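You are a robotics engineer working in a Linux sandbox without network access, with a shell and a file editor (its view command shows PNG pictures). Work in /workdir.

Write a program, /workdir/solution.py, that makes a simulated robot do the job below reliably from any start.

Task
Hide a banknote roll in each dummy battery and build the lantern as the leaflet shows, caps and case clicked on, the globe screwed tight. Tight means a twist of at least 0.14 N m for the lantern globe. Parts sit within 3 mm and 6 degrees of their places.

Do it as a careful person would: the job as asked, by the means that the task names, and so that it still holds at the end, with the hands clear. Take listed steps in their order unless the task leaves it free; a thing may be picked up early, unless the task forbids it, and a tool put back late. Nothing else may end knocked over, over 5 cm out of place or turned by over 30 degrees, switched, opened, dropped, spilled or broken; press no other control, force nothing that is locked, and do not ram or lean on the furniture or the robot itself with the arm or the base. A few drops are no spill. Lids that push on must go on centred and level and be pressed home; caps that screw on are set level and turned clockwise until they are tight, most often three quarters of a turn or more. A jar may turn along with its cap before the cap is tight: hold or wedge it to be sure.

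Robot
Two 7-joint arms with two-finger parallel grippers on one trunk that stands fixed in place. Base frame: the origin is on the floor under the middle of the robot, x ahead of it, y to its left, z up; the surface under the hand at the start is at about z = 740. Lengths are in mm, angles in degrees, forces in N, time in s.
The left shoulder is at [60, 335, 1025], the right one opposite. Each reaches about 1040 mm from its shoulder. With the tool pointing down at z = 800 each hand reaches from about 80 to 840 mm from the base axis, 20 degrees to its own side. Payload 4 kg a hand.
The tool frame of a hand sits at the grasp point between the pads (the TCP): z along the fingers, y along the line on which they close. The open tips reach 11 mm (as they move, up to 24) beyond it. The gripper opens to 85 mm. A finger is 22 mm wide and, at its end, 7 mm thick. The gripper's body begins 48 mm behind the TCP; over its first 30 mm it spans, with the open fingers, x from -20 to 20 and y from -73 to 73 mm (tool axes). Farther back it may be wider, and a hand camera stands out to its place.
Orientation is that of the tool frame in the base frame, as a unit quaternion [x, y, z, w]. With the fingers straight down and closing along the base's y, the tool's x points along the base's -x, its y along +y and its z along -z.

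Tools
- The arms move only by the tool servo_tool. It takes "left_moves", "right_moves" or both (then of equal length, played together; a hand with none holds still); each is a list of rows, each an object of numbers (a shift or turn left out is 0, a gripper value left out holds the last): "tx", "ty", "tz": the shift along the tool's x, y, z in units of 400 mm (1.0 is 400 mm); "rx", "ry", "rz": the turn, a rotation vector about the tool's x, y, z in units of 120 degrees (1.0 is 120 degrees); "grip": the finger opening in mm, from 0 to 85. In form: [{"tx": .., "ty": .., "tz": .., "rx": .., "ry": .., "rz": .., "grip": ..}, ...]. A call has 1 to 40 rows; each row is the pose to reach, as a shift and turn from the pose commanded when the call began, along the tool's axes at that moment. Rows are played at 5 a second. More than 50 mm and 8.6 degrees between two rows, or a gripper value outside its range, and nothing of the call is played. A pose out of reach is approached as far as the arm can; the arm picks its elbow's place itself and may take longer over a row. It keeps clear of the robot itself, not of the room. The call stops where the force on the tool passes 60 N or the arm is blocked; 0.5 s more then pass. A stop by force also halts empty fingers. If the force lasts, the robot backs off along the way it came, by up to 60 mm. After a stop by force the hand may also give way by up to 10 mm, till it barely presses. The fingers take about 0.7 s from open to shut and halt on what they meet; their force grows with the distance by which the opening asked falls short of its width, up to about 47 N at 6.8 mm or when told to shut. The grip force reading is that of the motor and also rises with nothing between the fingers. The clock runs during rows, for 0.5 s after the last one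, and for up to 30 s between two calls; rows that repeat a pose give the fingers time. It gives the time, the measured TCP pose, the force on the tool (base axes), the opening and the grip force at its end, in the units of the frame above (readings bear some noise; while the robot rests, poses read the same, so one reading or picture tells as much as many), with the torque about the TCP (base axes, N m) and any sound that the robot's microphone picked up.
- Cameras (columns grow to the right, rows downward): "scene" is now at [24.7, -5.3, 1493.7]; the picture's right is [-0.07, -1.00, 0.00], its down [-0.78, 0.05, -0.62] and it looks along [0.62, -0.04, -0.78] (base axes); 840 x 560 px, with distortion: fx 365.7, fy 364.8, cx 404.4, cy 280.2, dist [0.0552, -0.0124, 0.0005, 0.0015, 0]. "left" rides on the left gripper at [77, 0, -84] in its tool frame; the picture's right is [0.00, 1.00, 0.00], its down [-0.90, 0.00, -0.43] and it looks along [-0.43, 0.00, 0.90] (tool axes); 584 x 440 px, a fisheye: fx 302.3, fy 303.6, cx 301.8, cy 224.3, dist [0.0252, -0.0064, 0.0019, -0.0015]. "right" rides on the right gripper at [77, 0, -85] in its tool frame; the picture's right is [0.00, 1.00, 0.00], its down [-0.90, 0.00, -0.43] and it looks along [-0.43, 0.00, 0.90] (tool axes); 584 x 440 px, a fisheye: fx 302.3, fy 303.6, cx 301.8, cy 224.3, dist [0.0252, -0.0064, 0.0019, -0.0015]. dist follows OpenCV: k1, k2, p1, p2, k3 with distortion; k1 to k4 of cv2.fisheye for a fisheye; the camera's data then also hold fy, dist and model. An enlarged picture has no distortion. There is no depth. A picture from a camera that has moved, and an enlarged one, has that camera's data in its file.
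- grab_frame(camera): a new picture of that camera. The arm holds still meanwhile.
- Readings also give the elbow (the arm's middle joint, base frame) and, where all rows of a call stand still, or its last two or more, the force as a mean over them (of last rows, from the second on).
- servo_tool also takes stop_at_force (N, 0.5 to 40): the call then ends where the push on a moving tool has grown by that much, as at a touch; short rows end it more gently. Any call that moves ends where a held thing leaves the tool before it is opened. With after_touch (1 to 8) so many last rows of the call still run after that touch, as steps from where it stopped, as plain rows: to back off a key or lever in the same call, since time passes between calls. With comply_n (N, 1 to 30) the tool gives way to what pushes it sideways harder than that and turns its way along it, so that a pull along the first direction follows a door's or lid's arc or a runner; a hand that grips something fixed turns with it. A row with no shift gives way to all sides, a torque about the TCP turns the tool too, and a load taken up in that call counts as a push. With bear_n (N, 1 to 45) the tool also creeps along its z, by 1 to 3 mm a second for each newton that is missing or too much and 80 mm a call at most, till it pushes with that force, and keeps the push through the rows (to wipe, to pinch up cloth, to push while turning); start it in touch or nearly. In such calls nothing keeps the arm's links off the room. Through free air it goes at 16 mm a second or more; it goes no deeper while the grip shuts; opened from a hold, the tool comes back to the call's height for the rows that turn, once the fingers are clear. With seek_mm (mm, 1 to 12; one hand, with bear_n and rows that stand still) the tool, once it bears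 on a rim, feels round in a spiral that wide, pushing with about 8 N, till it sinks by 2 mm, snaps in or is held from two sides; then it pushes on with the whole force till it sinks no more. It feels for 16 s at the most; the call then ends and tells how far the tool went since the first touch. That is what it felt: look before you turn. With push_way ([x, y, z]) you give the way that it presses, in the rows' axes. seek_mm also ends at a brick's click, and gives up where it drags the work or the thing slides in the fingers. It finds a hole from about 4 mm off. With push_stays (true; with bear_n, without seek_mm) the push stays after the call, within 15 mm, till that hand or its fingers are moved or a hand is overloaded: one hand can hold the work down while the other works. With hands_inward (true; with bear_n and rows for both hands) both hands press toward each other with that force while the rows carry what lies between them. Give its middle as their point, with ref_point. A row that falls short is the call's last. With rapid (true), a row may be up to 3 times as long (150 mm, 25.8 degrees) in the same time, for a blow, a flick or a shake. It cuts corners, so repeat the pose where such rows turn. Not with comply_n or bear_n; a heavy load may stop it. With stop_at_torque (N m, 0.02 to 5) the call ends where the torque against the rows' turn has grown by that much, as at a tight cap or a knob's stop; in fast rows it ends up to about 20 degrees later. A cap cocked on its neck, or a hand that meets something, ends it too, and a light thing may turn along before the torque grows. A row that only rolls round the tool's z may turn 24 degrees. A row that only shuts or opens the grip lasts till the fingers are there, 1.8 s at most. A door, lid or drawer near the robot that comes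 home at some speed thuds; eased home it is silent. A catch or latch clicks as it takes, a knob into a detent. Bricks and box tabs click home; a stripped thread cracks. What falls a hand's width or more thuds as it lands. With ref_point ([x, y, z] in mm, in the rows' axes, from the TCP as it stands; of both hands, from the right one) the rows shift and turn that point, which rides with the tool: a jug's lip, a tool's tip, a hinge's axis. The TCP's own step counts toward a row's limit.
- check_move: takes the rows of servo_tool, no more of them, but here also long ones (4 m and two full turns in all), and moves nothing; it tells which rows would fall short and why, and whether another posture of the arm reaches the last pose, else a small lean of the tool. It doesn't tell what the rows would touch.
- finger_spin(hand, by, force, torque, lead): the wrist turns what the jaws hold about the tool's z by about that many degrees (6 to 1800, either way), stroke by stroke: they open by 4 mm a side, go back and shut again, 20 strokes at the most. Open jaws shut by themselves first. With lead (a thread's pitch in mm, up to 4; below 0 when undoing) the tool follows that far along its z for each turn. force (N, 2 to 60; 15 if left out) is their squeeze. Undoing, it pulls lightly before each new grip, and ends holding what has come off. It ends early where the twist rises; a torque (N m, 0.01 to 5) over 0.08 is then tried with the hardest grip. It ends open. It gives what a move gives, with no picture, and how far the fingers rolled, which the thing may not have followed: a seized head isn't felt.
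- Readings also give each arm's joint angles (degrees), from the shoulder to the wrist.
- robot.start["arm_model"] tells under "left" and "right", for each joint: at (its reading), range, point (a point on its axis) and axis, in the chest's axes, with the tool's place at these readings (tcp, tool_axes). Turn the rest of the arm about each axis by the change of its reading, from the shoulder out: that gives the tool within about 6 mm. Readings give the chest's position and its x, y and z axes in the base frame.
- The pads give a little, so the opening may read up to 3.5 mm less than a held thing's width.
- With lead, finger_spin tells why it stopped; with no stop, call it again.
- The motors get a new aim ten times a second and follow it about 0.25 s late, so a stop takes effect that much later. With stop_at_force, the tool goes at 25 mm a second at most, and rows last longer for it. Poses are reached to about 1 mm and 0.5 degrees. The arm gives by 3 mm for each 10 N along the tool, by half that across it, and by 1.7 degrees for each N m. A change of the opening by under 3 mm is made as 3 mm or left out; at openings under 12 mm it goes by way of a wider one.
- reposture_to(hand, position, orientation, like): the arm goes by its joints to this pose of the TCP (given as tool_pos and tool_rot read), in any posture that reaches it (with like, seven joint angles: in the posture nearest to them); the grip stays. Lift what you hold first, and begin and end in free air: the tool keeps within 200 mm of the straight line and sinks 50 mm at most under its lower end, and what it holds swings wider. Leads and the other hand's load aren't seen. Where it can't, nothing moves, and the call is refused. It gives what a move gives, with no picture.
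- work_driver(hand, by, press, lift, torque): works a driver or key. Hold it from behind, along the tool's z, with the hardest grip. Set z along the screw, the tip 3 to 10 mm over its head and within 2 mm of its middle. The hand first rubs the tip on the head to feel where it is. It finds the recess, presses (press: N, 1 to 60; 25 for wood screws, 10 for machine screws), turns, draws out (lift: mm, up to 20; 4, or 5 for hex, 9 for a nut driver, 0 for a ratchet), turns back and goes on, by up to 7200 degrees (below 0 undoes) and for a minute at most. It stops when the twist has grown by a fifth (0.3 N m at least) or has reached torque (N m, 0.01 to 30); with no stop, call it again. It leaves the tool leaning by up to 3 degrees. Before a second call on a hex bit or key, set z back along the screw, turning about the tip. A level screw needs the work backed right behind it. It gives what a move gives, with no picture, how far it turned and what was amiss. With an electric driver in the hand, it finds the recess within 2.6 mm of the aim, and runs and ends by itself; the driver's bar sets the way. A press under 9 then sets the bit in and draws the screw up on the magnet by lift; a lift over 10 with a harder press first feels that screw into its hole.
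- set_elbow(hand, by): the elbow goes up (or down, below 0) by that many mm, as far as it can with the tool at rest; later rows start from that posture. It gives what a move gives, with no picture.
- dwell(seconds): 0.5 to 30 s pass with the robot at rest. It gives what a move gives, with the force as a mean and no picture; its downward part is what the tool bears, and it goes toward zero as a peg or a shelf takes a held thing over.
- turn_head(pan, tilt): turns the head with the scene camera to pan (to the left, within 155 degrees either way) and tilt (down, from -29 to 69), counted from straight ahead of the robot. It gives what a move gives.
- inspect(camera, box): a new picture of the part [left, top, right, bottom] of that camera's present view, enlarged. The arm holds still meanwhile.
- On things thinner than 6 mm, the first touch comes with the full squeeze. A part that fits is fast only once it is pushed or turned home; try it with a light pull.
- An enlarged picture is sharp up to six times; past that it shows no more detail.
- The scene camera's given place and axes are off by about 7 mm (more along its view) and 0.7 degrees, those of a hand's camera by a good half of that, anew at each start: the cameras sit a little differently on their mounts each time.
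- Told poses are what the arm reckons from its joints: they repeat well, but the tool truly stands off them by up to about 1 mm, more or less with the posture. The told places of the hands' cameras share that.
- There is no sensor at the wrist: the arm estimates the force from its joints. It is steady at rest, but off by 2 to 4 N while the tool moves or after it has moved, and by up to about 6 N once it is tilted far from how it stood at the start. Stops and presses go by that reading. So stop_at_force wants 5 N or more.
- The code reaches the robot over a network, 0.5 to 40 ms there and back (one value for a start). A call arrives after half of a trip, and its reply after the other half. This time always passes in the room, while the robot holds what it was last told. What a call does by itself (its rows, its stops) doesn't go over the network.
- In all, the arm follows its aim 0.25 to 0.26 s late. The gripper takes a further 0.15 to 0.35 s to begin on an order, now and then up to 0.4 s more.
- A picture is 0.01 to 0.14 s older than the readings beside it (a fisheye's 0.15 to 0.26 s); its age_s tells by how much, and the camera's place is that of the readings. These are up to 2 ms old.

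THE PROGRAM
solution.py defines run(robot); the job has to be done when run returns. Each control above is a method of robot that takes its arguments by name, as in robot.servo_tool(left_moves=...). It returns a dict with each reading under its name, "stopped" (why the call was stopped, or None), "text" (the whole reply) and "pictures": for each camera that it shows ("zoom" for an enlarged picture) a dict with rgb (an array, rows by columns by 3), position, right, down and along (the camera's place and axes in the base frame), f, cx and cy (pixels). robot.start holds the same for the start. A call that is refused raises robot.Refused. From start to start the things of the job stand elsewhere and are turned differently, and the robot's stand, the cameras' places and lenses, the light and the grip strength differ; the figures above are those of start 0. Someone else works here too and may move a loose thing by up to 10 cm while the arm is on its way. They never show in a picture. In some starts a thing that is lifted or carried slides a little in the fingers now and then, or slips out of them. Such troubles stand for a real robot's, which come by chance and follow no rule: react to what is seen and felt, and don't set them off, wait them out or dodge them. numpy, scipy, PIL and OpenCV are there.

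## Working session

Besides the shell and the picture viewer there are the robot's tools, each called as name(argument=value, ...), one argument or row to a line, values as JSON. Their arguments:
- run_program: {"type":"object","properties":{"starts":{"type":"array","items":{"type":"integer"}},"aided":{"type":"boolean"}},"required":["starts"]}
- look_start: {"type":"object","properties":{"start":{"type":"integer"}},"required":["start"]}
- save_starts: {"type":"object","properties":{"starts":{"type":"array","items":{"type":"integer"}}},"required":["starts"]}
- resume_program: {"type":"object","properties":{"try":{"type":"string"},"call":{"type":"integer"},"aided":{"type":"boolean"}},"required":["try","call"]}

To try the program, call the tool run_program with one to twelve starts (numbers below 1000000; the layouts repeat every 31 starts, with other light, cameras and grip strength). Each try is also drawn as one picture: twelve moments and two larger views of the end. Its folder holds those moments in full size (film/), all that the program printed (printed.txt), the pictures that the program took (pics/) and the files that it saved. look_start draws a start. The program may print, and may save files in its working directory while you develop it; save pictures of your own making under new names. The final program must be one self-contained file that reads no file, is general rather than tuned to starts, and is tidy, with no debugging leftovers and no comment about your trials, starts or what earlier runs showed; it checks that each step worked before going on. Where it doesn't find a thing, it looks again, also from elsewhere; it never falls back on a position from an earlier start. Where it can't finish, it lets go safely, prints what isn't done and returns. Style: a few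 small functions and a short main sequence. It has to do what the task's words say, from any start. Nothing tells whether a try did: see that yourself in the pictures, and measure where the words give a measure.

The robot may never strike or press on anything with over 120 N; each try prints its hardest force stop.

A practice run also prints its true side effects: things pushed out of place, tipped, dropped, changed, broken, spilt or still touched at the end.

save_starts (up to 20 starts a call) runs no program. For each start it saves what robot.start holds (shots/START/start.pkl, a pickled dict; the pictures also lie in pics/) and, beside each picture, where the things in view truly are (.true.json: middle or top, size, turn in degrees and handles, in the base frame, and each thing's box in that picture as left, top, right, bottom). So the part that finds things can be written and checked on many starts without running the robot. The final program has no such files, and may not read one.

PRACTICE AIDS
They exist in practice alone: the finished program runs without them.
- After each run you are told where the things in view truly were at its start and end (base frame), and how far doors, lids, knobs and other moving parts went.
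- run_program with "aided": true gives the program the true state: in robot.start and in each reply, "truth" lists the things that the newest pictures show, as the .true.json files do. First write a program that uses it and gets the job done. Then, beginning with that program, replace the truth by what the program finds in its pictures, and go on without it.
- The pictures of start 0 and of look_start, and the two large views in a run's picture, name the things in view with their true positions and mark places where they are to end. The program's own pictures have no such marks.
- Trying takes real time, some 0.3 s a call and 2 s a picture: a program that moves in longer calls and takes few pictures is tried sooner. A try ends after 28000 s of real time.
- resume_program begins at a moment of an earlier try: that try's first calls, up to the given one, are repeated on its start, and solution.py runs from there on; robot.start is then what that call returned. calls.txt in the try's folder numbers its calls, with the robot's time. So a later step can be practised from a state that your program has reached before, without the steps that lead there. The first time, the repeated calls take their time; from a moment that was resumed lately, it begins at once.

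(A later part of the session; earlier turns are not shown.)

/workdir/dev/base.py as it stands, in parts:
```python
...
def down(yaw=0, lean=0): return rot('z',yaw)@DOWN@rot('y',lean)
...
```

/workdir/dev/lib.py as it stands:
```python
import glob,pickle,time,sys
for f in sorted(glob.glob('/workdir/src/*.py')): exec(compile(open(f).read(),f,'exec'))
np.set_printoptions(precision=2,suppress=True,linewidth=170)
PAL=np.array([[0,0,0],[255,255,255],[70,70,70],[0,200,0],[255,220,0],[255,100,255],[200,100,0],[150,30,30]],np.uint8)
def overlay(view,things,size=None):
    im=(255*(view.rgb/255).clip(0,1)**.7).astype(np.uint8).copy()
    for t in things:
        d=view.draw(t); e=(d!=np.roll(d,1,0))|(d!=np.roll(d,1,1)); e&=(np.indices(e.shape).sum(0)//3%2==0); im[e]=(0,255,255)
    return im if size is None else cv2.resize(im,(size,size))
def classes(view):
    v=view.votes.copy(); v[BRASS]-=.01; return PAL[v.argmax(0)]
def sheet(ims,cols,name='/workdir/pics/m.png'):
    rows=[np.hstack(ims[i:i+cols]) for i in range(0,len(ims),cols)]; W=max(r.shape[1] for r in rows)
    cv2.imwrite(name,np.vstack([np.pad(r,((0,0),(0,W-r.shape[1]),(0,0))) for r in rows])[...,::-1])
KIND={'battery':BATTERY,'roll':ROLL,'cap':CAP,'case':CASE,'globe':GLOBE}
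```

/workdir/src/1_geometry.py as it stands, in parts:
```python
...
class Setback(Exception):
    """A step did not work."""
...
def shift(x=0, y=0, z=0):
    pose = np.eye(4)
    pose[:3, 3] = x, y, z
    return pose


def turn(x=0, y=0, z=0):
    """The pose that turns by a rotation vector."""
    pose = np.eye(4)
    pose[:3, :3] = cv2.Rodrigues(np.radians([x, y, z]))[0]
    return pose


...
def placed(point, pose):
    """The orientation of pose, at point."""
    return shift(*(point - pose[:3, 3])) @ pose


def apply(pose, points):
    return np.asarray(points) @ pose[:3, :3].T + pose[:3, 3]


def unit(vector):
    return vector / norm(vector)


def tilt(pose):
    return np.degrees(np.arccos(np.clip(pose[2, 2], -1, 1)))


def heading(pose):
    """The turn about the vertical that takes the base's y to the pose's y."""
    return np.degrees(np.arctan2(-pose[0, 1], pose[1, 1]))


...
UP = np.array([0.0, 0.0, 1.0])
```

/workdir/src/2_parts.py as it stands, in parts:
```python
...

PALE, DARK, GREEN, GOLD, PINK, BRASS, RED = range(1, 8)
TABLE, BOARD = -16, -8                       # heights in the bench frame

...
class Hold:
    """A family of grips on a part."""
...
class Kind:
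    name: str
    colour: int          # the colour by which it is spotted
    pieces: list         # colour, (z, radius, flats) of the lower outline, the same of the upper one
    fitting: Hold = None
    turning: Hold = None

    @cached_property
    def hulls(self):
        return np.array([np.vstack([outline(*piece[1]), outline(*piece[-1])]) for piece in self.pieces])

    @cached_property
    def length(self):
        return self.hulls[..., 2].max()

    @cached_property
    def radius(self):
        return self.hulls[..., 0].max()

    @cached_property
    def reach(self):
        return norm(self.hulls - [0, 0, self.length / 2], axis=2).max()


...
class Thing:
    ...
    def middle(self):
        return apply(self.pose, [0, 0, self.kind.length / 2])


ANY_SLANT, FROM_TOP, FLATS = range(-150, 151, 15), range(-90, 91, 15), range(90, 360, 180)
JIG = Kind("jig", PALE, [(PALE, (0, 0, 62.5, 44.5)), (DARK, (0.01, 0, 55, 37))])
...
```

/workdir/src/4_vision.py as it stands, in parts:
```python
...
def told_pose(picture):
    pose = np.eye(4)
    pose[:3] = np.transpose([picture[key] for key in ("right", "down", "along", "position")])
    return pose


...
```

resume_program(
  try="016_start0",
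  call=169,
  aided=true,
)

```text
start 0: the program ran to its end; ended at 437 s after 17 calls; force stops 0; side effects: none; picture: runs/017_start0/film.png
truly, at the start (base frame, mm): dummy battery middle [608.0, -81.0, 777.0], turned 168.0 degrees; pink banknote roll middle [727.0, 34.0, 780.0], turned -28.0 degrees; dummy battery middle [730.0, 96.0, 777.0], turned -22.0 degrees; pink banknote roll middle [723.0, 194.0, 780.0], turned 87.0 degrees; battery cap middle [503.0, 94.0, 755.0], turned 64.0 degrees; battery cap middle [721.0, 299.0, 759.0], turned 12.0 degrees; lantern case middle [743.0, -64.0, 771.0], turned 143.0 degrees; lantern globe middle [629.0, -200.0, 776.0], turned -76.0 degrees; lantern foot middle [658.0, 50.0, 765.0], turned -90.0 degrees; red parts board middle [648.0, 50.0, 748.0], turned -90.0 degrees
truly, at the end (base frame, mm): lantern case middle [658.0, 50.0, 818.0], turned 91.0 degrees; lantern globe middle [658.0, 50.0, 884.0], turned 124.0 degrees; lantern foot middle [658.0, 50.0, 765.0], turned -89.0 degrees; red parts board middle [648.0, 50.0, 748.0], turned -90.0 degrees; lantern leaflet middle [903.0, 78.0, 873.0], turned -93.0 degrees; jewellery box middle [583.0, -657.0, 760.0], turned -90.0 degrees; backup drive box middle [478.0, -702.0, 756.0], turned -90.0 degrees; address label middle [713.0, -692.0, 815.0], turned -90.0 degrees
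   TRUTH lantern globe [658.0, 49.0, 929.0] -58.0 0 [886.0, 973.0]
put l [658.8  50.5 910.8] F [-1.0, 1.0, 3.1] M [-0.29, -0.14, -0.08] w 56.3 ["stopped in row 16 (left hand): the force on the tool changed by as much as was asked; the commanded pose now lies on the row's line, as far along as the tool got"]
   TRUTH lantern globe [658.0, 50.0, 891.0] -58.0 0 [848.0, 935.0]
spin 0.3 l [658.8  50.8 905.6] F [-1.6, -0.3, 1.1] M [0.08, -0.13, -0.06] w 70.0 ['fingers rolled: 830.0', 'strokes: 6']
   TRUTH lantern case [658.0, 50.0, 818.0] 89.0 0 [760.0, 876.0]
   TRUTH lantern globe [658.0, 50.0, 884.0] -168.0 0 [841.0, 928.0]
spin 0.3 l [658.6  49.5 905.1] F [0.3, 1.3, 0.8] M [-0.31, 0.13, -0.14] w 70.0 ['fingers rolled: 75.0', 'strokes: 3', 'stopped: the twist at the wrist rose to the torque asked for']
   TRUTH lantern case [658.0, 50.0, 818.0] 91.0 0 [760.0, 876.0]
   TRUTH lantern globe [658.0, 50.0, 884.0] 123.0 0 [840.0, 927.0]
spin 0.5 l [658.4  49.3 905.7] F [-0.5, 0.7, 0.4] M [0.05, 0.08, -0.09] w 70.0 ['fingers rolled: 2.0', 'strokes: 2', 'stopped: the twist at the wrist rose to the torque asked for']
   TRUTH lantern case [658.0, 50.0, 818.0] 90.0 0 [760.0, 876.0]
   TRUTH lantern globe [658.0, 50.0, 884.0] 122.0 0 [840.0, 927.0]
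spin 0.8 l [658.4  49.5 906. ] F [-0.1, 1.9, 1.4] M [-0.35, -0.06, -0.05] w 70.0 ['fingers rolled: 2.0', 'strokes: 2', 'stopped: the twist at the wrist rose to the torque asked for']
   TRUTH lantern case [658.0, 50.0, 818.0] 90.0 0 [760.0, 876.0]
   TRUTH lantern globe [658.0, 50.0, 884.0] 123.0 0 [840.0, 927.0]
spin 1.2 l [658.3  50.3 906.3] F [-1.3, 0.9, 1.3] M [-0.34, -0.11, -0.14] w 70.0 ['fingers rolled: 6.0', 'strokes: 2', 'stopped: the twist at the wrist rose to the torque asked for']
   TRUTH lantern case [658.0, 50.0, 818.0] 91.0 0 [760.0, 876.0]
   TRUTH lantern globe [658.0, 50.0, 884.0] 124.0 0 [840.0, 927.0]
   TRUTH lantern case [658.0, 50.0, 818.0] 91.0 0 [760.0, 876.0]
   TRUTH lantern globe [658.0, 50.0, 884.0] 124.0 0 [840.0, 927.0]
```

```bash
cd /workdir && cat > /tmp/t.py <<'E'
exec(open('/workdir/dev/lib.py').read())
import json
ims=[]
for s in range(20):
    S=pickle.load(open(f'/workdir/shots/{s}/start.pkl','rb'))
    T={t['name']:t for f in glob.glob(f'/workdir/shots/{s}/pics/*.true.json') for t in (lambda j:j if isinstance(j,list) else j['things'])(json.load(open(f)))}
    c=np.array(T['red parts board']['centre'])+[10,0,4]; l=T.get('lantern leaflet')
    out=[]
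    for k,p in S['pictures'].items():
        q=p['rgb'].reshape(-1,3)+4.; L=np.log(q/q[:,1:2]); m=(L[:,0]>.25)&(L[:,0]<.6)&(abs(L[:,2]+.2)<.2)&(q[:,1]>35); out.append(np.median(q[m],0).astype(int))
    print(s,l and (np.array(l['centre'])-c,l['yaw'],l['size'],l['foot_top_z']),*out)
    p=S['pictures']['scene']; X,Y=np.mgrid[220:-160:-2,320:-320:-2]
    P=apply(inv(told_pose(p)),c+np.stack([X,Y,0*X],-1).reshape(-1,3))
    u=cv2.projectPoints(P,np.zeros(3),np.zeros(3),np.array([[p['f'],0,p['cx']],[0,p['fy'],p['cy']],[0,0,1]]),np.array(p['dist']))[0].reshape(*X.shape,2).astype(np.float32)
    im=cv2.remap(p['rgb'],u,None,cv2.INTER_CUBIC)
    for y in 125,200: cv2.circle(im,((320-y)//2,(220+15)//2),1,(0,255,255),-1)
    ims.append(im)
sheet(ims,5)
E
python3 /tmp/t.py
```

```text
0 None [82 55 45] [97 67 57] [107  73  61]
1 None [89 60 50] [130  88  75] [97 63 49]
2 None [80 55 46] [92 62 53] [96 67 56]
3 (array([259.,  13., 121.]), -86.0, [420.0, 193.0, 265.0], [740.0, 1005.0]) [87 62 51] [97 64 52] [98 64 51]
4 None [97 66 54] [127  86  72] [112  76  62]
5 (array([267.,  58., 121.]), -87.0, [420.0, 193.0, 265.0], [740.0, 1005.0]) [87 57 45] [93 63 53] [115  77  63]
6 None [89 60 49] [112  75  63] [115  78  66]
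7 None [86 58 50] [96 68 59] [114  79  64]
8 (array([268., -26., 121.]), -90.0, [420.0, 193.0, 265.0], [740.0, 1005.0]) [91 60 48] [113  75  61] [110  70  56]
9 None [85 58 48] [100  68  57] [90 60 50]
10 None [84 56 48] [110  74  64] [99 66 54]
11 None [93 62 50] [107  69  54] [117  78  65]
12 None [94 63 53] [111  74  62] [134  92  75]
13 None [86 58 48] [102  71  60] [100  69  58]
14 None [100  68  56] [115  73  59] [125  82  67]
15 None [90 62 51] [105  71  59] [109  74  60]
16 None [83 55 46] [110  70  57] [98 67 57]
17 None [89 58 47] [105  71  60] [89 58 45]
18 None [84 54 43] [117  79  65] [98 66 54]
19 None [94 61 50] [123  82  68] [99 65 53]
```

View /workdir/pics/m.png

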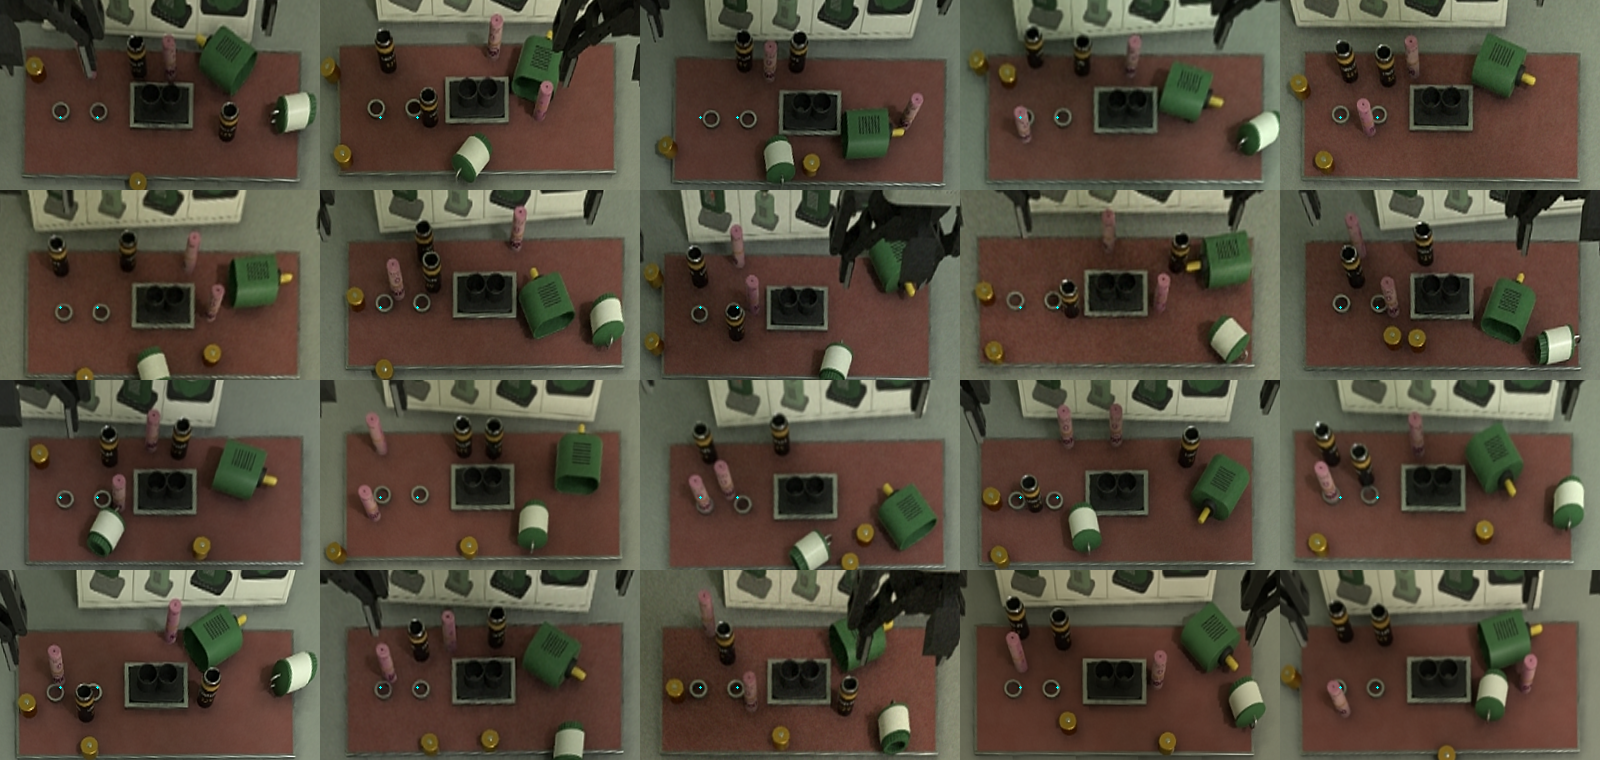

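```bash
cd /workdir && python3 - <<'E'
exec(open('dev/lib.py').read())
pics,th,D=pickle.load(open('runs/012_start8/D.pkl','rb'))
for z in D[:3]: print(z['along'],z['cx'],z['cy'])
z=D[-1]; print(z['along'],z['cx'],z['cy'],z['f'],cv2.imdecode(z['rgb'],1).shape)
D=pickle.load(open('runs/007_start0/D.pkl','rb')); print(type(D),len(D))
L=list(D.values()) if isinstance(D,dict) else D
sheet([cv2.resize(z['rgb'],(292,220)) for z in L][:15],5)
E
```

```text
[ 0.57 -0.   -0.82] 420.9 273.3
[ 0.57 -0.   -0.82] 420.3 319.1
[ 0.57 -0.   -0.82] 419.3 464.9
[-0.38 -0.22 -0.9 ] 524.9 562.1 789.4 (584, 584, 3)
<class 'list'> 3
```

View /workdir/pics/m.png

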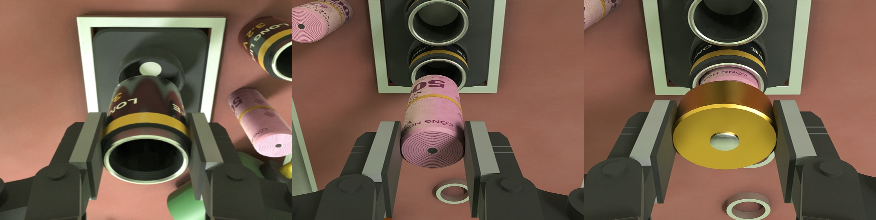

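```bash
cd /workdir && python3 - <<'E'
s=open('src/2_parts.py').read()
s=s.replace("PALE, DARK, GREEN, GOLD, PINK, BRASS, RED = range(1, 8)","PALE, DARK, GREEN, GOLD, PINK, BRASS, STEEL, RED = range(1, 9)")
s=s.replace('''    turning: Hold = None
''','''    turning: Hold = None
    headings: range = range(0, 360, 30)          # how it may be turned in its seat
''')
a=s.index('ANY_SLANT, FROM_TOP')
s=s[:a]+'''ANY_SLANT, FROM_TOP, HALF_TURNS = range(-150, 151, 15), range(-90, 91, 15), range(0, 360, 180)
JIG = Kind("jig", PALE, [(PALE, (0, 0, 62.5, 44.5)), (DARK, (0.01, 0, 55, 37))])
PARTS_BOARD = Kind("parts board", RED, [(RED, (0, 0, 275, 125))])
BATTERY = Kind("battery", GOLD, [
    (DARK, (0, 17), (41, 17)), (GOLD, (41, 17), (48, 17)), (DARK, (48, 17), (51, 17)), (DARK, (51, 15), (58, 15)),
    (PALE, (58.01, 15)), (DARK, (58.02, 13))], Hold(34, 28, 10), Hold(34, 22, 7, ANY_SLANT))
ROLL = Kind("banknote roll", PINK, [
    (DARK, (-0.01, 1.8)), (PINK, (0, 12), (31, 12)), (GOLD, (31, 12), (34, 12)), (PINK, (34, 12), (65, 12)),
    (DARK, (65.01, 1.8))], Hold(24, 48, 8), Hold(24, 30, 2.5, ANY_SLANT))
CAP = Kind("cap", GOLD, [(BRASS, (0, 17), (20, 17)), (STEEL, (20.5, 4.5), (22, 4))],
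           Hold(34, 4, 8), Hold(34, 3, 6, ANY_SLANT))
CASE = Kind("case", GREEN, [
    (GREEN, (0, 23.5, 19.5), (80, 23.5, 19.5)), (DARK, (80, 16), (90, 16)), (GOLD, (90, 6), (116, 5.5))],
    Hold(47, 56, 12, range(1), range(90, 360, 180)), Hold(32, 81.5, 11, FROM_TOP, HALF_TURNS), HALF_TURNS)
GLOBE = Kind("globe", GREEN, [
    (GREEN, (0, 23), (12, 23)), (GREEN, (12, 27.2), (15, 27.2)), (PALE, (15, 27.2), (58, 27.2)),
    (GREEN, (58, 28.6), (63, 28.6)), (GREEN, (63, 28.6), (71, 11)), (PALE, (81, 1.5, 10), (87, 1.5, 4))],
    Hold(57, 43, 17, range(1)), Hold(54, 17, 11, FROM_TOP), HALF_TURNS)
'''
open('src/2_parts.py','w').write(s+'\n')
E
cat > src/4_vision.py <<'E'

# ---------------------------------------------------------------- pictures

def told_pose(picture):
    pose = np.eye(4)
    pose[:3] = np.transpose([picture[key] for key in ("right", "down", "along", "position")])
    return pose


def colour_votes(rgb):
    """For each colour and pixel a vote from -1 (not that colour) to 1."""
    red, green, blue = cv2.split(np.log(rgb + 4))
    warm, cool, light = red - green, blue - green, rgb.max(axis=2)
    grey = np.minimum(0.2 - np.abs(warm), cool + 0.3) / 0.06
    margins = {
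        PALE: [grey, (light - 55) / 15],
        DARK: [(48 - light) / 15 + 2 * grey.clip(0, 1), (warm + 0.2) / 0.06, (cool + 0.4) / 0.1, (0.33 - warm) / 0.1],
        GREEN: [(-0.17 - warm) / 0.06, (-0.12 - cool) / 0.06],
        GOLD: [(-0.33 - cool) / 0.12, (warm + 0.1) / 0.06, (0.6 - warm) / 0.15],
        PINK: [(warm - 0.1) / 0.06, (cool - 0.03) / 0.05],
        BRASS: [(-0.27 - cool) / 0.12, (warm + 0.1) / 0.06],
        STEEL: [(cool + 0.45) / 0.12, (0.25 - warm) / 0.06],
        RED: [(warm - 0.25) / 0.06, (0.03 - cool) / 0.05, (cool + 0.27) / 0.1]}
    return np.stack([0 * warm] + [np.min(margins[colour], axis=0).clip(-1, 1) for colour in sorted(margins)])


class View:
    """An undistorted picture. Its fourth channel tells how much each pixel counts."""

    def __init__(self, image, lens, pose):
        self.image, self.lens, self.pose = image, lens, pose
        self.matrix = lens @ inv(pose)[:3]

    @cached_property
    def votes(self):
        return colour_votes(self.image[..., :3]) * self.image[..., 3]

    def project(self, points):
        pixels = apply(self.matrix, points)
        return pixels[..., :2] / np.maximum(pixels[..., 2:], 10)

    def cast(self, pixels, height):
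        """Where the rays through pixels come down to a height."""
        rays = np.insert(np.asarray(pixels, float), 2, 1, axis=-1) @ inv(self.matrix[:, :3]).T
        return self.pose[:3, 3] + rays * (height - self.pose[2, 3]) / rays[..., 2:]

    def brightness(self, points):
        smooth = cv2.GaussianBlur(self.image[..., 1], (0, 0), 1)
        return cv2.remap(smooth, self.project(points).astype(np.float32), None, cv2.INTER_LINEAR)

    def crop(self, point, radius, size):
        """A small square view of what lies within radius of point."""
        scale = size / 2 * apply(inv(self.pose), point)[2] / (radius * self.lens[0, 0])
        warp = np.diag([scale, scale, 1])
        warp[:2, 2] = size / 2 - scale * self.project(point)
        smooth = cv2.GaussianBlur(self.image, (0, 0), 0.4 / scale)
        return View(cv2.warpAffine(smooth, warp[:2], (size, size)), warp @ self.lens, self.pose)

    def draw(self, thing):
        """The colour that each pixel would have from the thing; 0 beside it."""
        hulls = thing.kind.hulls
        pixels = (16 * self.project(apply(thing.pose, hulls))).round().astype(np.int32)
        eye = (self.pose[:3, 3] - thing.pose[:3, 3]) @ thing.pose[:3, 2]
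        drawing = np.zeros(self.image.shape[:2], np.uint8)
        for piece in np.argsort(np.minimum(eye - hulls[:, 0, 2], hulls[:, -1, 2] - eye)):
            cv2.fillConvexPoly(drawing, cv2.convexHull(pixels[piece]), thing.kind.pieces[piece][0], shift=4)
        return drawing

    def support(self, thing):
        """The votes of the pixels that the thing would cover."""
        drawing = self.draw(thing).ravel()
        covered = np.flatnonzero(drawing)
        return self.votes.reshape(len(self.votes), -1)[drawing[covered], covered]

    def without(self, things):
        """This view without the pixels that the things explain."""
        image = self.image.copy()
        for drawing in map(self.draw, things):
            for colour in np.unique(drawing[drawing > 0]):
                image[widen(drawing == colour, 3) & (self.votes[colour] > -0.5), 3] = 0
        return View(image, self.lens, self.pose)

    def learn(self, thing):
        """Adapts the votes to the colours that this picture has on the thing and around it."""
        drawing = self.draw(thing)
        red, green, blue = cv2.split(np.log(self.image[..., :3] + 4))
        codes = np.stack([(red + green - 3) * 3.5, (red - green + 0.7) * 14, (blue - green + 1.6) * 14], axis=2)
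        codes = codes.astype(int).clip(0, 31) @ [1024, 32, 1]
        for colour in np.unique(drawing[drawing > 0]):
            inside = drawing == colour
            own, other = (np.bincount(codes[mask], minlength=32 ** 3) / (mask.sum() + 1)
                          for mask in (inside, widen(inside, 10) & ~inside))
            learnt = ((own - other) / (own + other + 1e-3))[codes] * self.image[..., 3]
            self.votes[colour] = 0.3 * self.votes[colour] + 0.7 * learnt


def widen(mask, pixels):
    return cv2.dilate(mask.astype(np.uint8), np.ones((2 * pixels + 1,) * 2)) > 0


class Camera:
    def __init__(self, robot, name, arm=None):
        self.robot, self.name, self.arm = robot, name, arm
        self.first = robot.grab_frame(camera=name)["pictures"][name]
        self.mount = inv(self.carrier) @ told_pose(self.first)
        self.error, self.gains = np.eye(4), np.ones(3)

    @property
    def carrier(self):
        return self.arm.pose if self.arm else np.eye(4)

    def shoot(self, point, radius):
        """An enlarged view of what lies within radius of point."""
        rays = apply(inv(self.carrier @ self.mount), point) + radius * np.array(list(product((-1, 0, 1), (-1, 0, 1), [0])))
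        sideways = norm(rays[:, :2], axis=1, keepdims=True) + 1e-9
        angles = np.arctan2(sideways, rays[:, 2:]).clip(0, 0.9)
        pixels = rays[:, :2] / sideways * self.first["f"] * (angles if self.arm else np.tan(angles))
        pixels = np.clip(pixels + [self.first["cx"], self.first["cy"]], 0, self.first["rgb"].shape[1::-1])
        box = np.r_[pixels.min(axis=0), pixels.max(axis=0)].round().tolist()
        zoom = self.robot.inspect(camera=self.name, box=box)["pictures"]["zoom"]
        lens = np.array([[zoom["f"], 0, zoom["cx"]], [0, zoom["f"], zoom["cy"]], [0, 0, 1]])
        image = np.insert(zoom["rgb"] * self.gains, 3, 1, axis=2).astype(np.float32)
        return View(image, lens, told_pose(zoom) @ self.error)

    def balance(self, view):
        """Takes the colour cast out, by the red of the parts board."""
        colours = view.image[..., :3].reshape(-1, 3) + 4
        tints = np.log(colours / colours[:, 1:2])
        red = (np.abs(tints - [0.42, 0, -0.2]) < 0.2).all(axis=1) & (colours[:, 1] > 35)
        if red.mean() < 0.02:
            raise Setback("the parts board is not in sight")
        self.gains *= np.exp([0.42, 0, -0.05] - np.median(tints[red], axis=0))

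E
cat > src/5_find.py <<'E'

# ---------------------------------------------------------------- finding things

def score(thing, views):
    return sum(view.support(thing).sum() for view in views)


def agreement(thing, views):
    """From -1 (the views show nothing of the thing) to 1."""
    return np.concatenate([view.support(thing) for view in views] + [[-1]]).mean()


def fit(thing, views, steps, axes=np.eye(4), effort=40):
    """Moves a thing to where it best matches the views. steps: the first steps along and about axes, 0 to hold."""
    pivot = placed(thing.middle, axes)
    local, moves = inv(pivot) @ thing.pose, np.diag(steps)[np.nonzero(steps)]

    def moved(amounts):
        move = amounts @ moves
        return Thing(thing.kind, pivot @ shift(*move[:3]) @ turn(*move[3:]) @ local)

    simplex = np.eye(len(moves) + 1, len(moves), -1)
    options = dict(initial_simplex=simplex, maxfev=effort * len(moves), xatol=0.02, fatol=np.inf)
    return moved(minimize(lambda x: -score(moved(x), views), simplex[0], method="Nelder-Mead", options=options).x)


def refine(thing, views, steps, axes=np.eye(4)):
    """Fits from coarse to fine."""
    for size, scale in (100, 1), (200, 0.4), (300, 0.15):
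        crops = [view.crop(thing.middle, 1.15 * thing.kind.reach + 4, size) for view in views]
        for crop in crops if size > 100 else []:
            crop.learn(thing)
        for sign in 1, -0.6:
            thing = fit(thing, crops, sign * scale * np.array(steps), axes)
    return thing


def slide(thing, crop):
    """Slides a thing from the middle of a crop to the place at its height that matches best."""
    drawing = crop.draw(thing)
    scores = sum(cv2.filter2D(crop.votes[colour], -1, np.float32(drawing == colour), borderType=cv2.BORDER_CONSTANT)
                 for colour in np.unique(drawing[drawing > 0]))
    return Thing(thing.kind, shift(*crop.cast(cv2.minMaxLoc(scores)[3], thing.middle[2]) - thing.middle) @ thing.pose)


def guesses(kind, view, place):
    """How a part would best rest near a place on the floor: upright, lying and upside down."""
    upright = [turn(z=angle) for angle in (range(0, 180, 20) if kind.headings is HALF_TURNS else [0])]
    lying = [turn(z=angle) @ shift(-kind.length / 2, 0, kind.radius) @ turn(y=90) for angle in range(0, 360, 20)]
    for poses in [upright, lying] + [[shift(z=kind.length) @ turn(y=180)]] * (kind in (BATTERY, CAP)):
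        things = [Thing(kind, shift(*place) @ pose) for pose in poses]
        crop = view.crop(things[0].middle, kind.reach + 30, 96)
        yield max((slide(thing, crop) for thing in things), key=lambda thing: score(thing, [crop]))


def floor_under(point, bench):
    on_board = (np.abs(apply(inv(bench @ BOARD), point)[:2]) < BOARD_SIZE).all()
    return np.r_[point[:2], bench[2, 3] + (BOARD[2, 3] if on_board else TABLE)]


def sightings(kind, view, bench):
    """The places on the table, in front of the leaflet, where the view shows the part's colour."""
    points = view.cast(np.argwhere(view.votes[kind.colour] > 0.3)[:, ::-1], bench[2, 3] + kind.length / 3)
    ahead, aside, _ = apply(inv(bench), points).T
    points = points[((ahead < 140) | (np.abs(aside) > 320)) & (np.abs(points[:, :2] - [580, 0]) < [330, 510]).all(axis=1)]
    cells, members, counts = np.unique(points[:, :2] // 40, axis=0, return_inverse=True, return_counts=True)
    return [floor_under(points[members.ravel() == cell].mean(axis=0), bench)
            for cell in np.argsort(-counts)[:16] if counts[cell] > 8]


def spot(kinds, view, bench):
    """The loose parts that a view shows, roughly placed."""
    things = []
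    for kind in kinds:
        found = [thing for place in sightings(kind, view, bench) for thing in guesses(kind, view, place)]
        best = max(found, key=lambda thing: score(thing, [view]), default=None)
        if best:
            best = fit(best, [view.crop(best.middle, kind.reach + 10, 100)], [2, 2, 0, 0, 0, 8])
        if best and agreement(best, [view]) > 0.1:
            things.append(best)
            view = view.without([best])
    return things


def measure(kind, views, place, bench):
    """The exact pose of the part near a place, from close views."""
    def settled(guess):
        crops = [view.crop(guess.middle, kind.reach + 15, 80) for view in views]
        return fit(fit(guess, crops, [3, 3, 6, 0, 0, 0]), crops, [2, 2, 2, 8, 8, 8])

    rough = max(map(settled, guesses(kind, views[0], floor_under(place, bench))), key=lambda thing: score(thing, views))
    free = refine(rough, views, [2, 2, 2, 6, 6, 6])
    lean = 90 * round(tilt(free.pose) / 90) - tilt(free.pose)
    level = placed(free.pose[:3, 3], turn(*lean * unit(np.cross(UP, free.pose[:3, 2]) + 1e-9)) @ free.pose)
    return free

E
python3 - <<'E'
s=open('/workdir/src/2_parts.py').read()
s=s.replace("TABLE, BOARD = -16, -8                       # heights in the bench frame","TABLE = -16                                  # the table's height in the bench frame\nBOARD, BOARD_SIZE = shift(-10, 0, -8), (130, 280)")
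open('/workdir/src/2_parts.py','w').write(s)
E
cat > dev/ts.py <<'E'
exec(open('/workdir/dev/lib.py').read())
class C(Camera):
    def __init__(s): s.gains=np.ones(3)
def mk(z,c,corr=np.eye(4)):
    return View(np.insert(cv2.imdecode(z['rgb'],1)*c.gains,3,1,axis=2).astype(np.float32),np.array([[z['f'],0,z['cx']],[0,z['f'],z['cy']],[0,0,1]]),told_pose(z)@corr)
def find_board(view,z):
    contours=cv2.findContours(np.uint8(view.votes[RED]>0),cv2.RETR_EXTERNAL,cv2.CHAIN_APPROX_SIMPLE)[0]
    pts=view.cast(max(contours,key=cv2.contourArea)[:,0],z)
    t=Thing(PARTS_BOARD,shift(*(pts.min(0)+pts.max(0))/2))
    for k in 1,-.3: t=fit(t,[view],k*np.array([4,4,6,0,0,1]))
    return t.pose@inv(BOARD)
if __name__=='__main__':
  ims=[]
  for f in sorted(glob.glob('runs/01[12]*/D.pkl')):
    pics,th,D=pickle.load(open(f,'rb')); c=C(); c.balance(mk(D[0],c)); v=mk(D[0],c)
    B=shift(*[t for t in th if 'board' in t['name']][0]['centre'])@inv(BOARD); b=find_board(v,748); print(f,(b-B)[:3,3],heading(b))
    v=mk(D[0],c,inv(v.pose)@B@inv(b)@v.pose); t0=time.time()
    T=spot([CASE,GLOBE,ROLL,ROLL,CAP,CAP,BATTERY,BATTERY],v,B)
    for t in T:
        tr=min([q for q in D[0]['truth'] if q['name'].endswith(t.kind.name)],key=lambda q:norm(q['centre']-t.middle))
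        print('  ',t.kind.name[-7:],(t.middle-tr['centre']).round(0),'%d/%d %.2f'%(tilt(t.pose),tr['tilt'],agreement(t,[v])),end='')
    print(' %.1fs'%(time.time()-t0)); ims.append(overlay(v.crop(B[:3,3],330,660),T)[180:470])
  sheet(ims,2)
E
python3 dev/ts.py
```

```text
runs/011_start2/D.pkl [ 12.99 -23.81 -23.95] -0.5147164021029521
   case [ 0. -0.  0.] 90/90 0.89   globe [ 4.  2. -7.] 90/88 0.88   cap [-1.  2.  0.] 0/0 0.94   cap [-1.  6.  0.] 90/23 0.90   battery [-117.  -12.  -12.] 90/0 0.70   battery [-129.  -55.    0.] 180/0 0.66 8.7sTraceback (most recent call last):
  File "/workdir/dev/ts.py", line 22, in <module>
    print(' %.1fs'%(time.time()-t0)); ims.append(overlay(v.crop(B[:3,3],330,660),T)[180:470])
                                                 ~~~~~~~^^^^^^^^^^^^^^^^^^^^^^^^^^^
  File "<string>", line 6, in overlay
AttributeError: 'View' object has no attribute 'rgb'
```

```bash
cd /workdir && sed -i 's/view.rgb\/255/view.image[...,:3]\/255/; s/\[200,100,0\],/[200,100,0],[0,0,255],/; s/v\[BRASS\]-=.01/v=v.clip(-1,1)\/WEIGHTS.clip(0,1)[:,None,None]; v[BRASS]-=.01; v[STEEL]=-1/' dev/lib.py && python3 - <<'E'
s=open('src/2_parts.py').read()
s=s.replace("range(1, 9)\n","range(1, 9)\nWEIGHTS = np.float32([1, 1, 0.6, 1, 3, 1, 1, 3, 1])  # how much each of these colours tells\n")
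open('src/2_parts.py','w').write(s)
s=open('src/4_vision.py').read()
s=s.replace("* self.image[..., 3]\n\n    def project","* self.image[..., 3] * WEIGHTS[:, None, None]\n\n    def project")
s=s.replace("0.7 * learnt","0.7 * WEIGHTS[colour] * learnt")
open('src/4_vision.py','w').write(s)
s=open('src/5_find.py').read()
s=s.replace('''    """From -1 (the views show nothing of the thing) to 1."""
    return np.concatenate([view.support(thing) for view in views] + [[-1]]).mean()
''','''    """The share of the thing's telling colour that the views show where it should be."""
    colour = thing.kind.colour
    return np.concatenate([view.votes[colour][view.draw(thing) == colour] > 0 for view in views] + [[0]]).mean()
''').replace("[view]) > 0.1","[view]) > 0.35")
s=s.replace("view.votes[kind.colour] > 0.3","view.votes[GOLD if kind is CAP else kind.colour] > 0.3")
open('src/5_find.py','w').write(s)
E
sed -i 's/CAP = Kind("cap", GOLD/CAP = Kind("cap", BRASS/' src/2_parts.py; sed -i 's/view.votes\[GOLD if kind is CAP else kind.colour\]/view.votes[kind.colour]/' src/5_find.py
sed -i 's/ims.append(overlay(v.crop(B\[:3,3\],330,660),T)\[180:470\])/cr=v.crop(B[:3,3],330,660); ims+=[overlay(cr,T)[190:460],classes(cr)[190:460]]/' dev/ts.py; python3 dev/ts.py
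```

```text
runs/011_start2/D.pkl [ 12.99 -23.81 -23.95] -0.5147164021029521
   case [ 0. -0.  0.] 90/90 0.95   globe [ 4.  2. -7.] 90/88 0.92   te roll [1. 3. 1.] 0/0 0.55   cap [-1.  2. -0.] 0/0 0.99   cap [-1.  6.  0.] 90/23 0.95 11.6s
runs/011_start5/D.pkl [  2.13  -9.95 -17.99] -0.2670754338988899
   case [ 0. -1.  0.] 90/90 0.94   globe [-7.  0.  5.] 90/102 0.69   cap [-1. -1.  0.] 0/0 0.99   cap [0. 4. 1.] 90/22 0.91 10.9s
runs/012_start12/D.pkl [ -6.97  -8.54 -10.15] 0.48691806441824875
   case [-1. -3.  1.] 90/90 0.95   globe [-4.  2.  1.] 90/88 0.78   te roll [1. 3. 1.] 0/0 0.73   te roll [0. 5. 1.] 0/0 0.69   cap [ 3. -0. -8.] 0/0 0.98   cap [-1. -1.  0.] 0/0 0.98   battery [-1.  3.  0.] 0/0 0.93   battery [-1.  2.  0.] 0/0 0.92 9.1s
runs/012_start19/D.pkl [ 1.28  4.13 -3.1 ] 0.5151400215488795
   case [ 2. -1.  0.] 90/90 0.94   globe [-1. -1.  1.] 90/88 0.86   te roll [ 0. -2.  1.] 0/0 0.81   te roll [-0.  3.  1.] 0/0 0.73   cap [-2.  0. -5.] 0/18 0.84   cap [-3.  3.  2.] 90/18 0.92 10.6s
runs/012_start8/D.pkl [ 20.61   7.98 -10.71] 0.07441989678301615
   case [ 2. -2.  0.] 90/90 0.93   globe [-2. -3.  1.] 90/88 0.84   te roll [-1. -2.  1.] 0/0 0.83   te roll [10. -1. -7.] 0/0 0.68   cap [-2.  2.  0.] 0/0 0.98   cap [1. 4. 0.] 0/0 0.96 13.3s
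```

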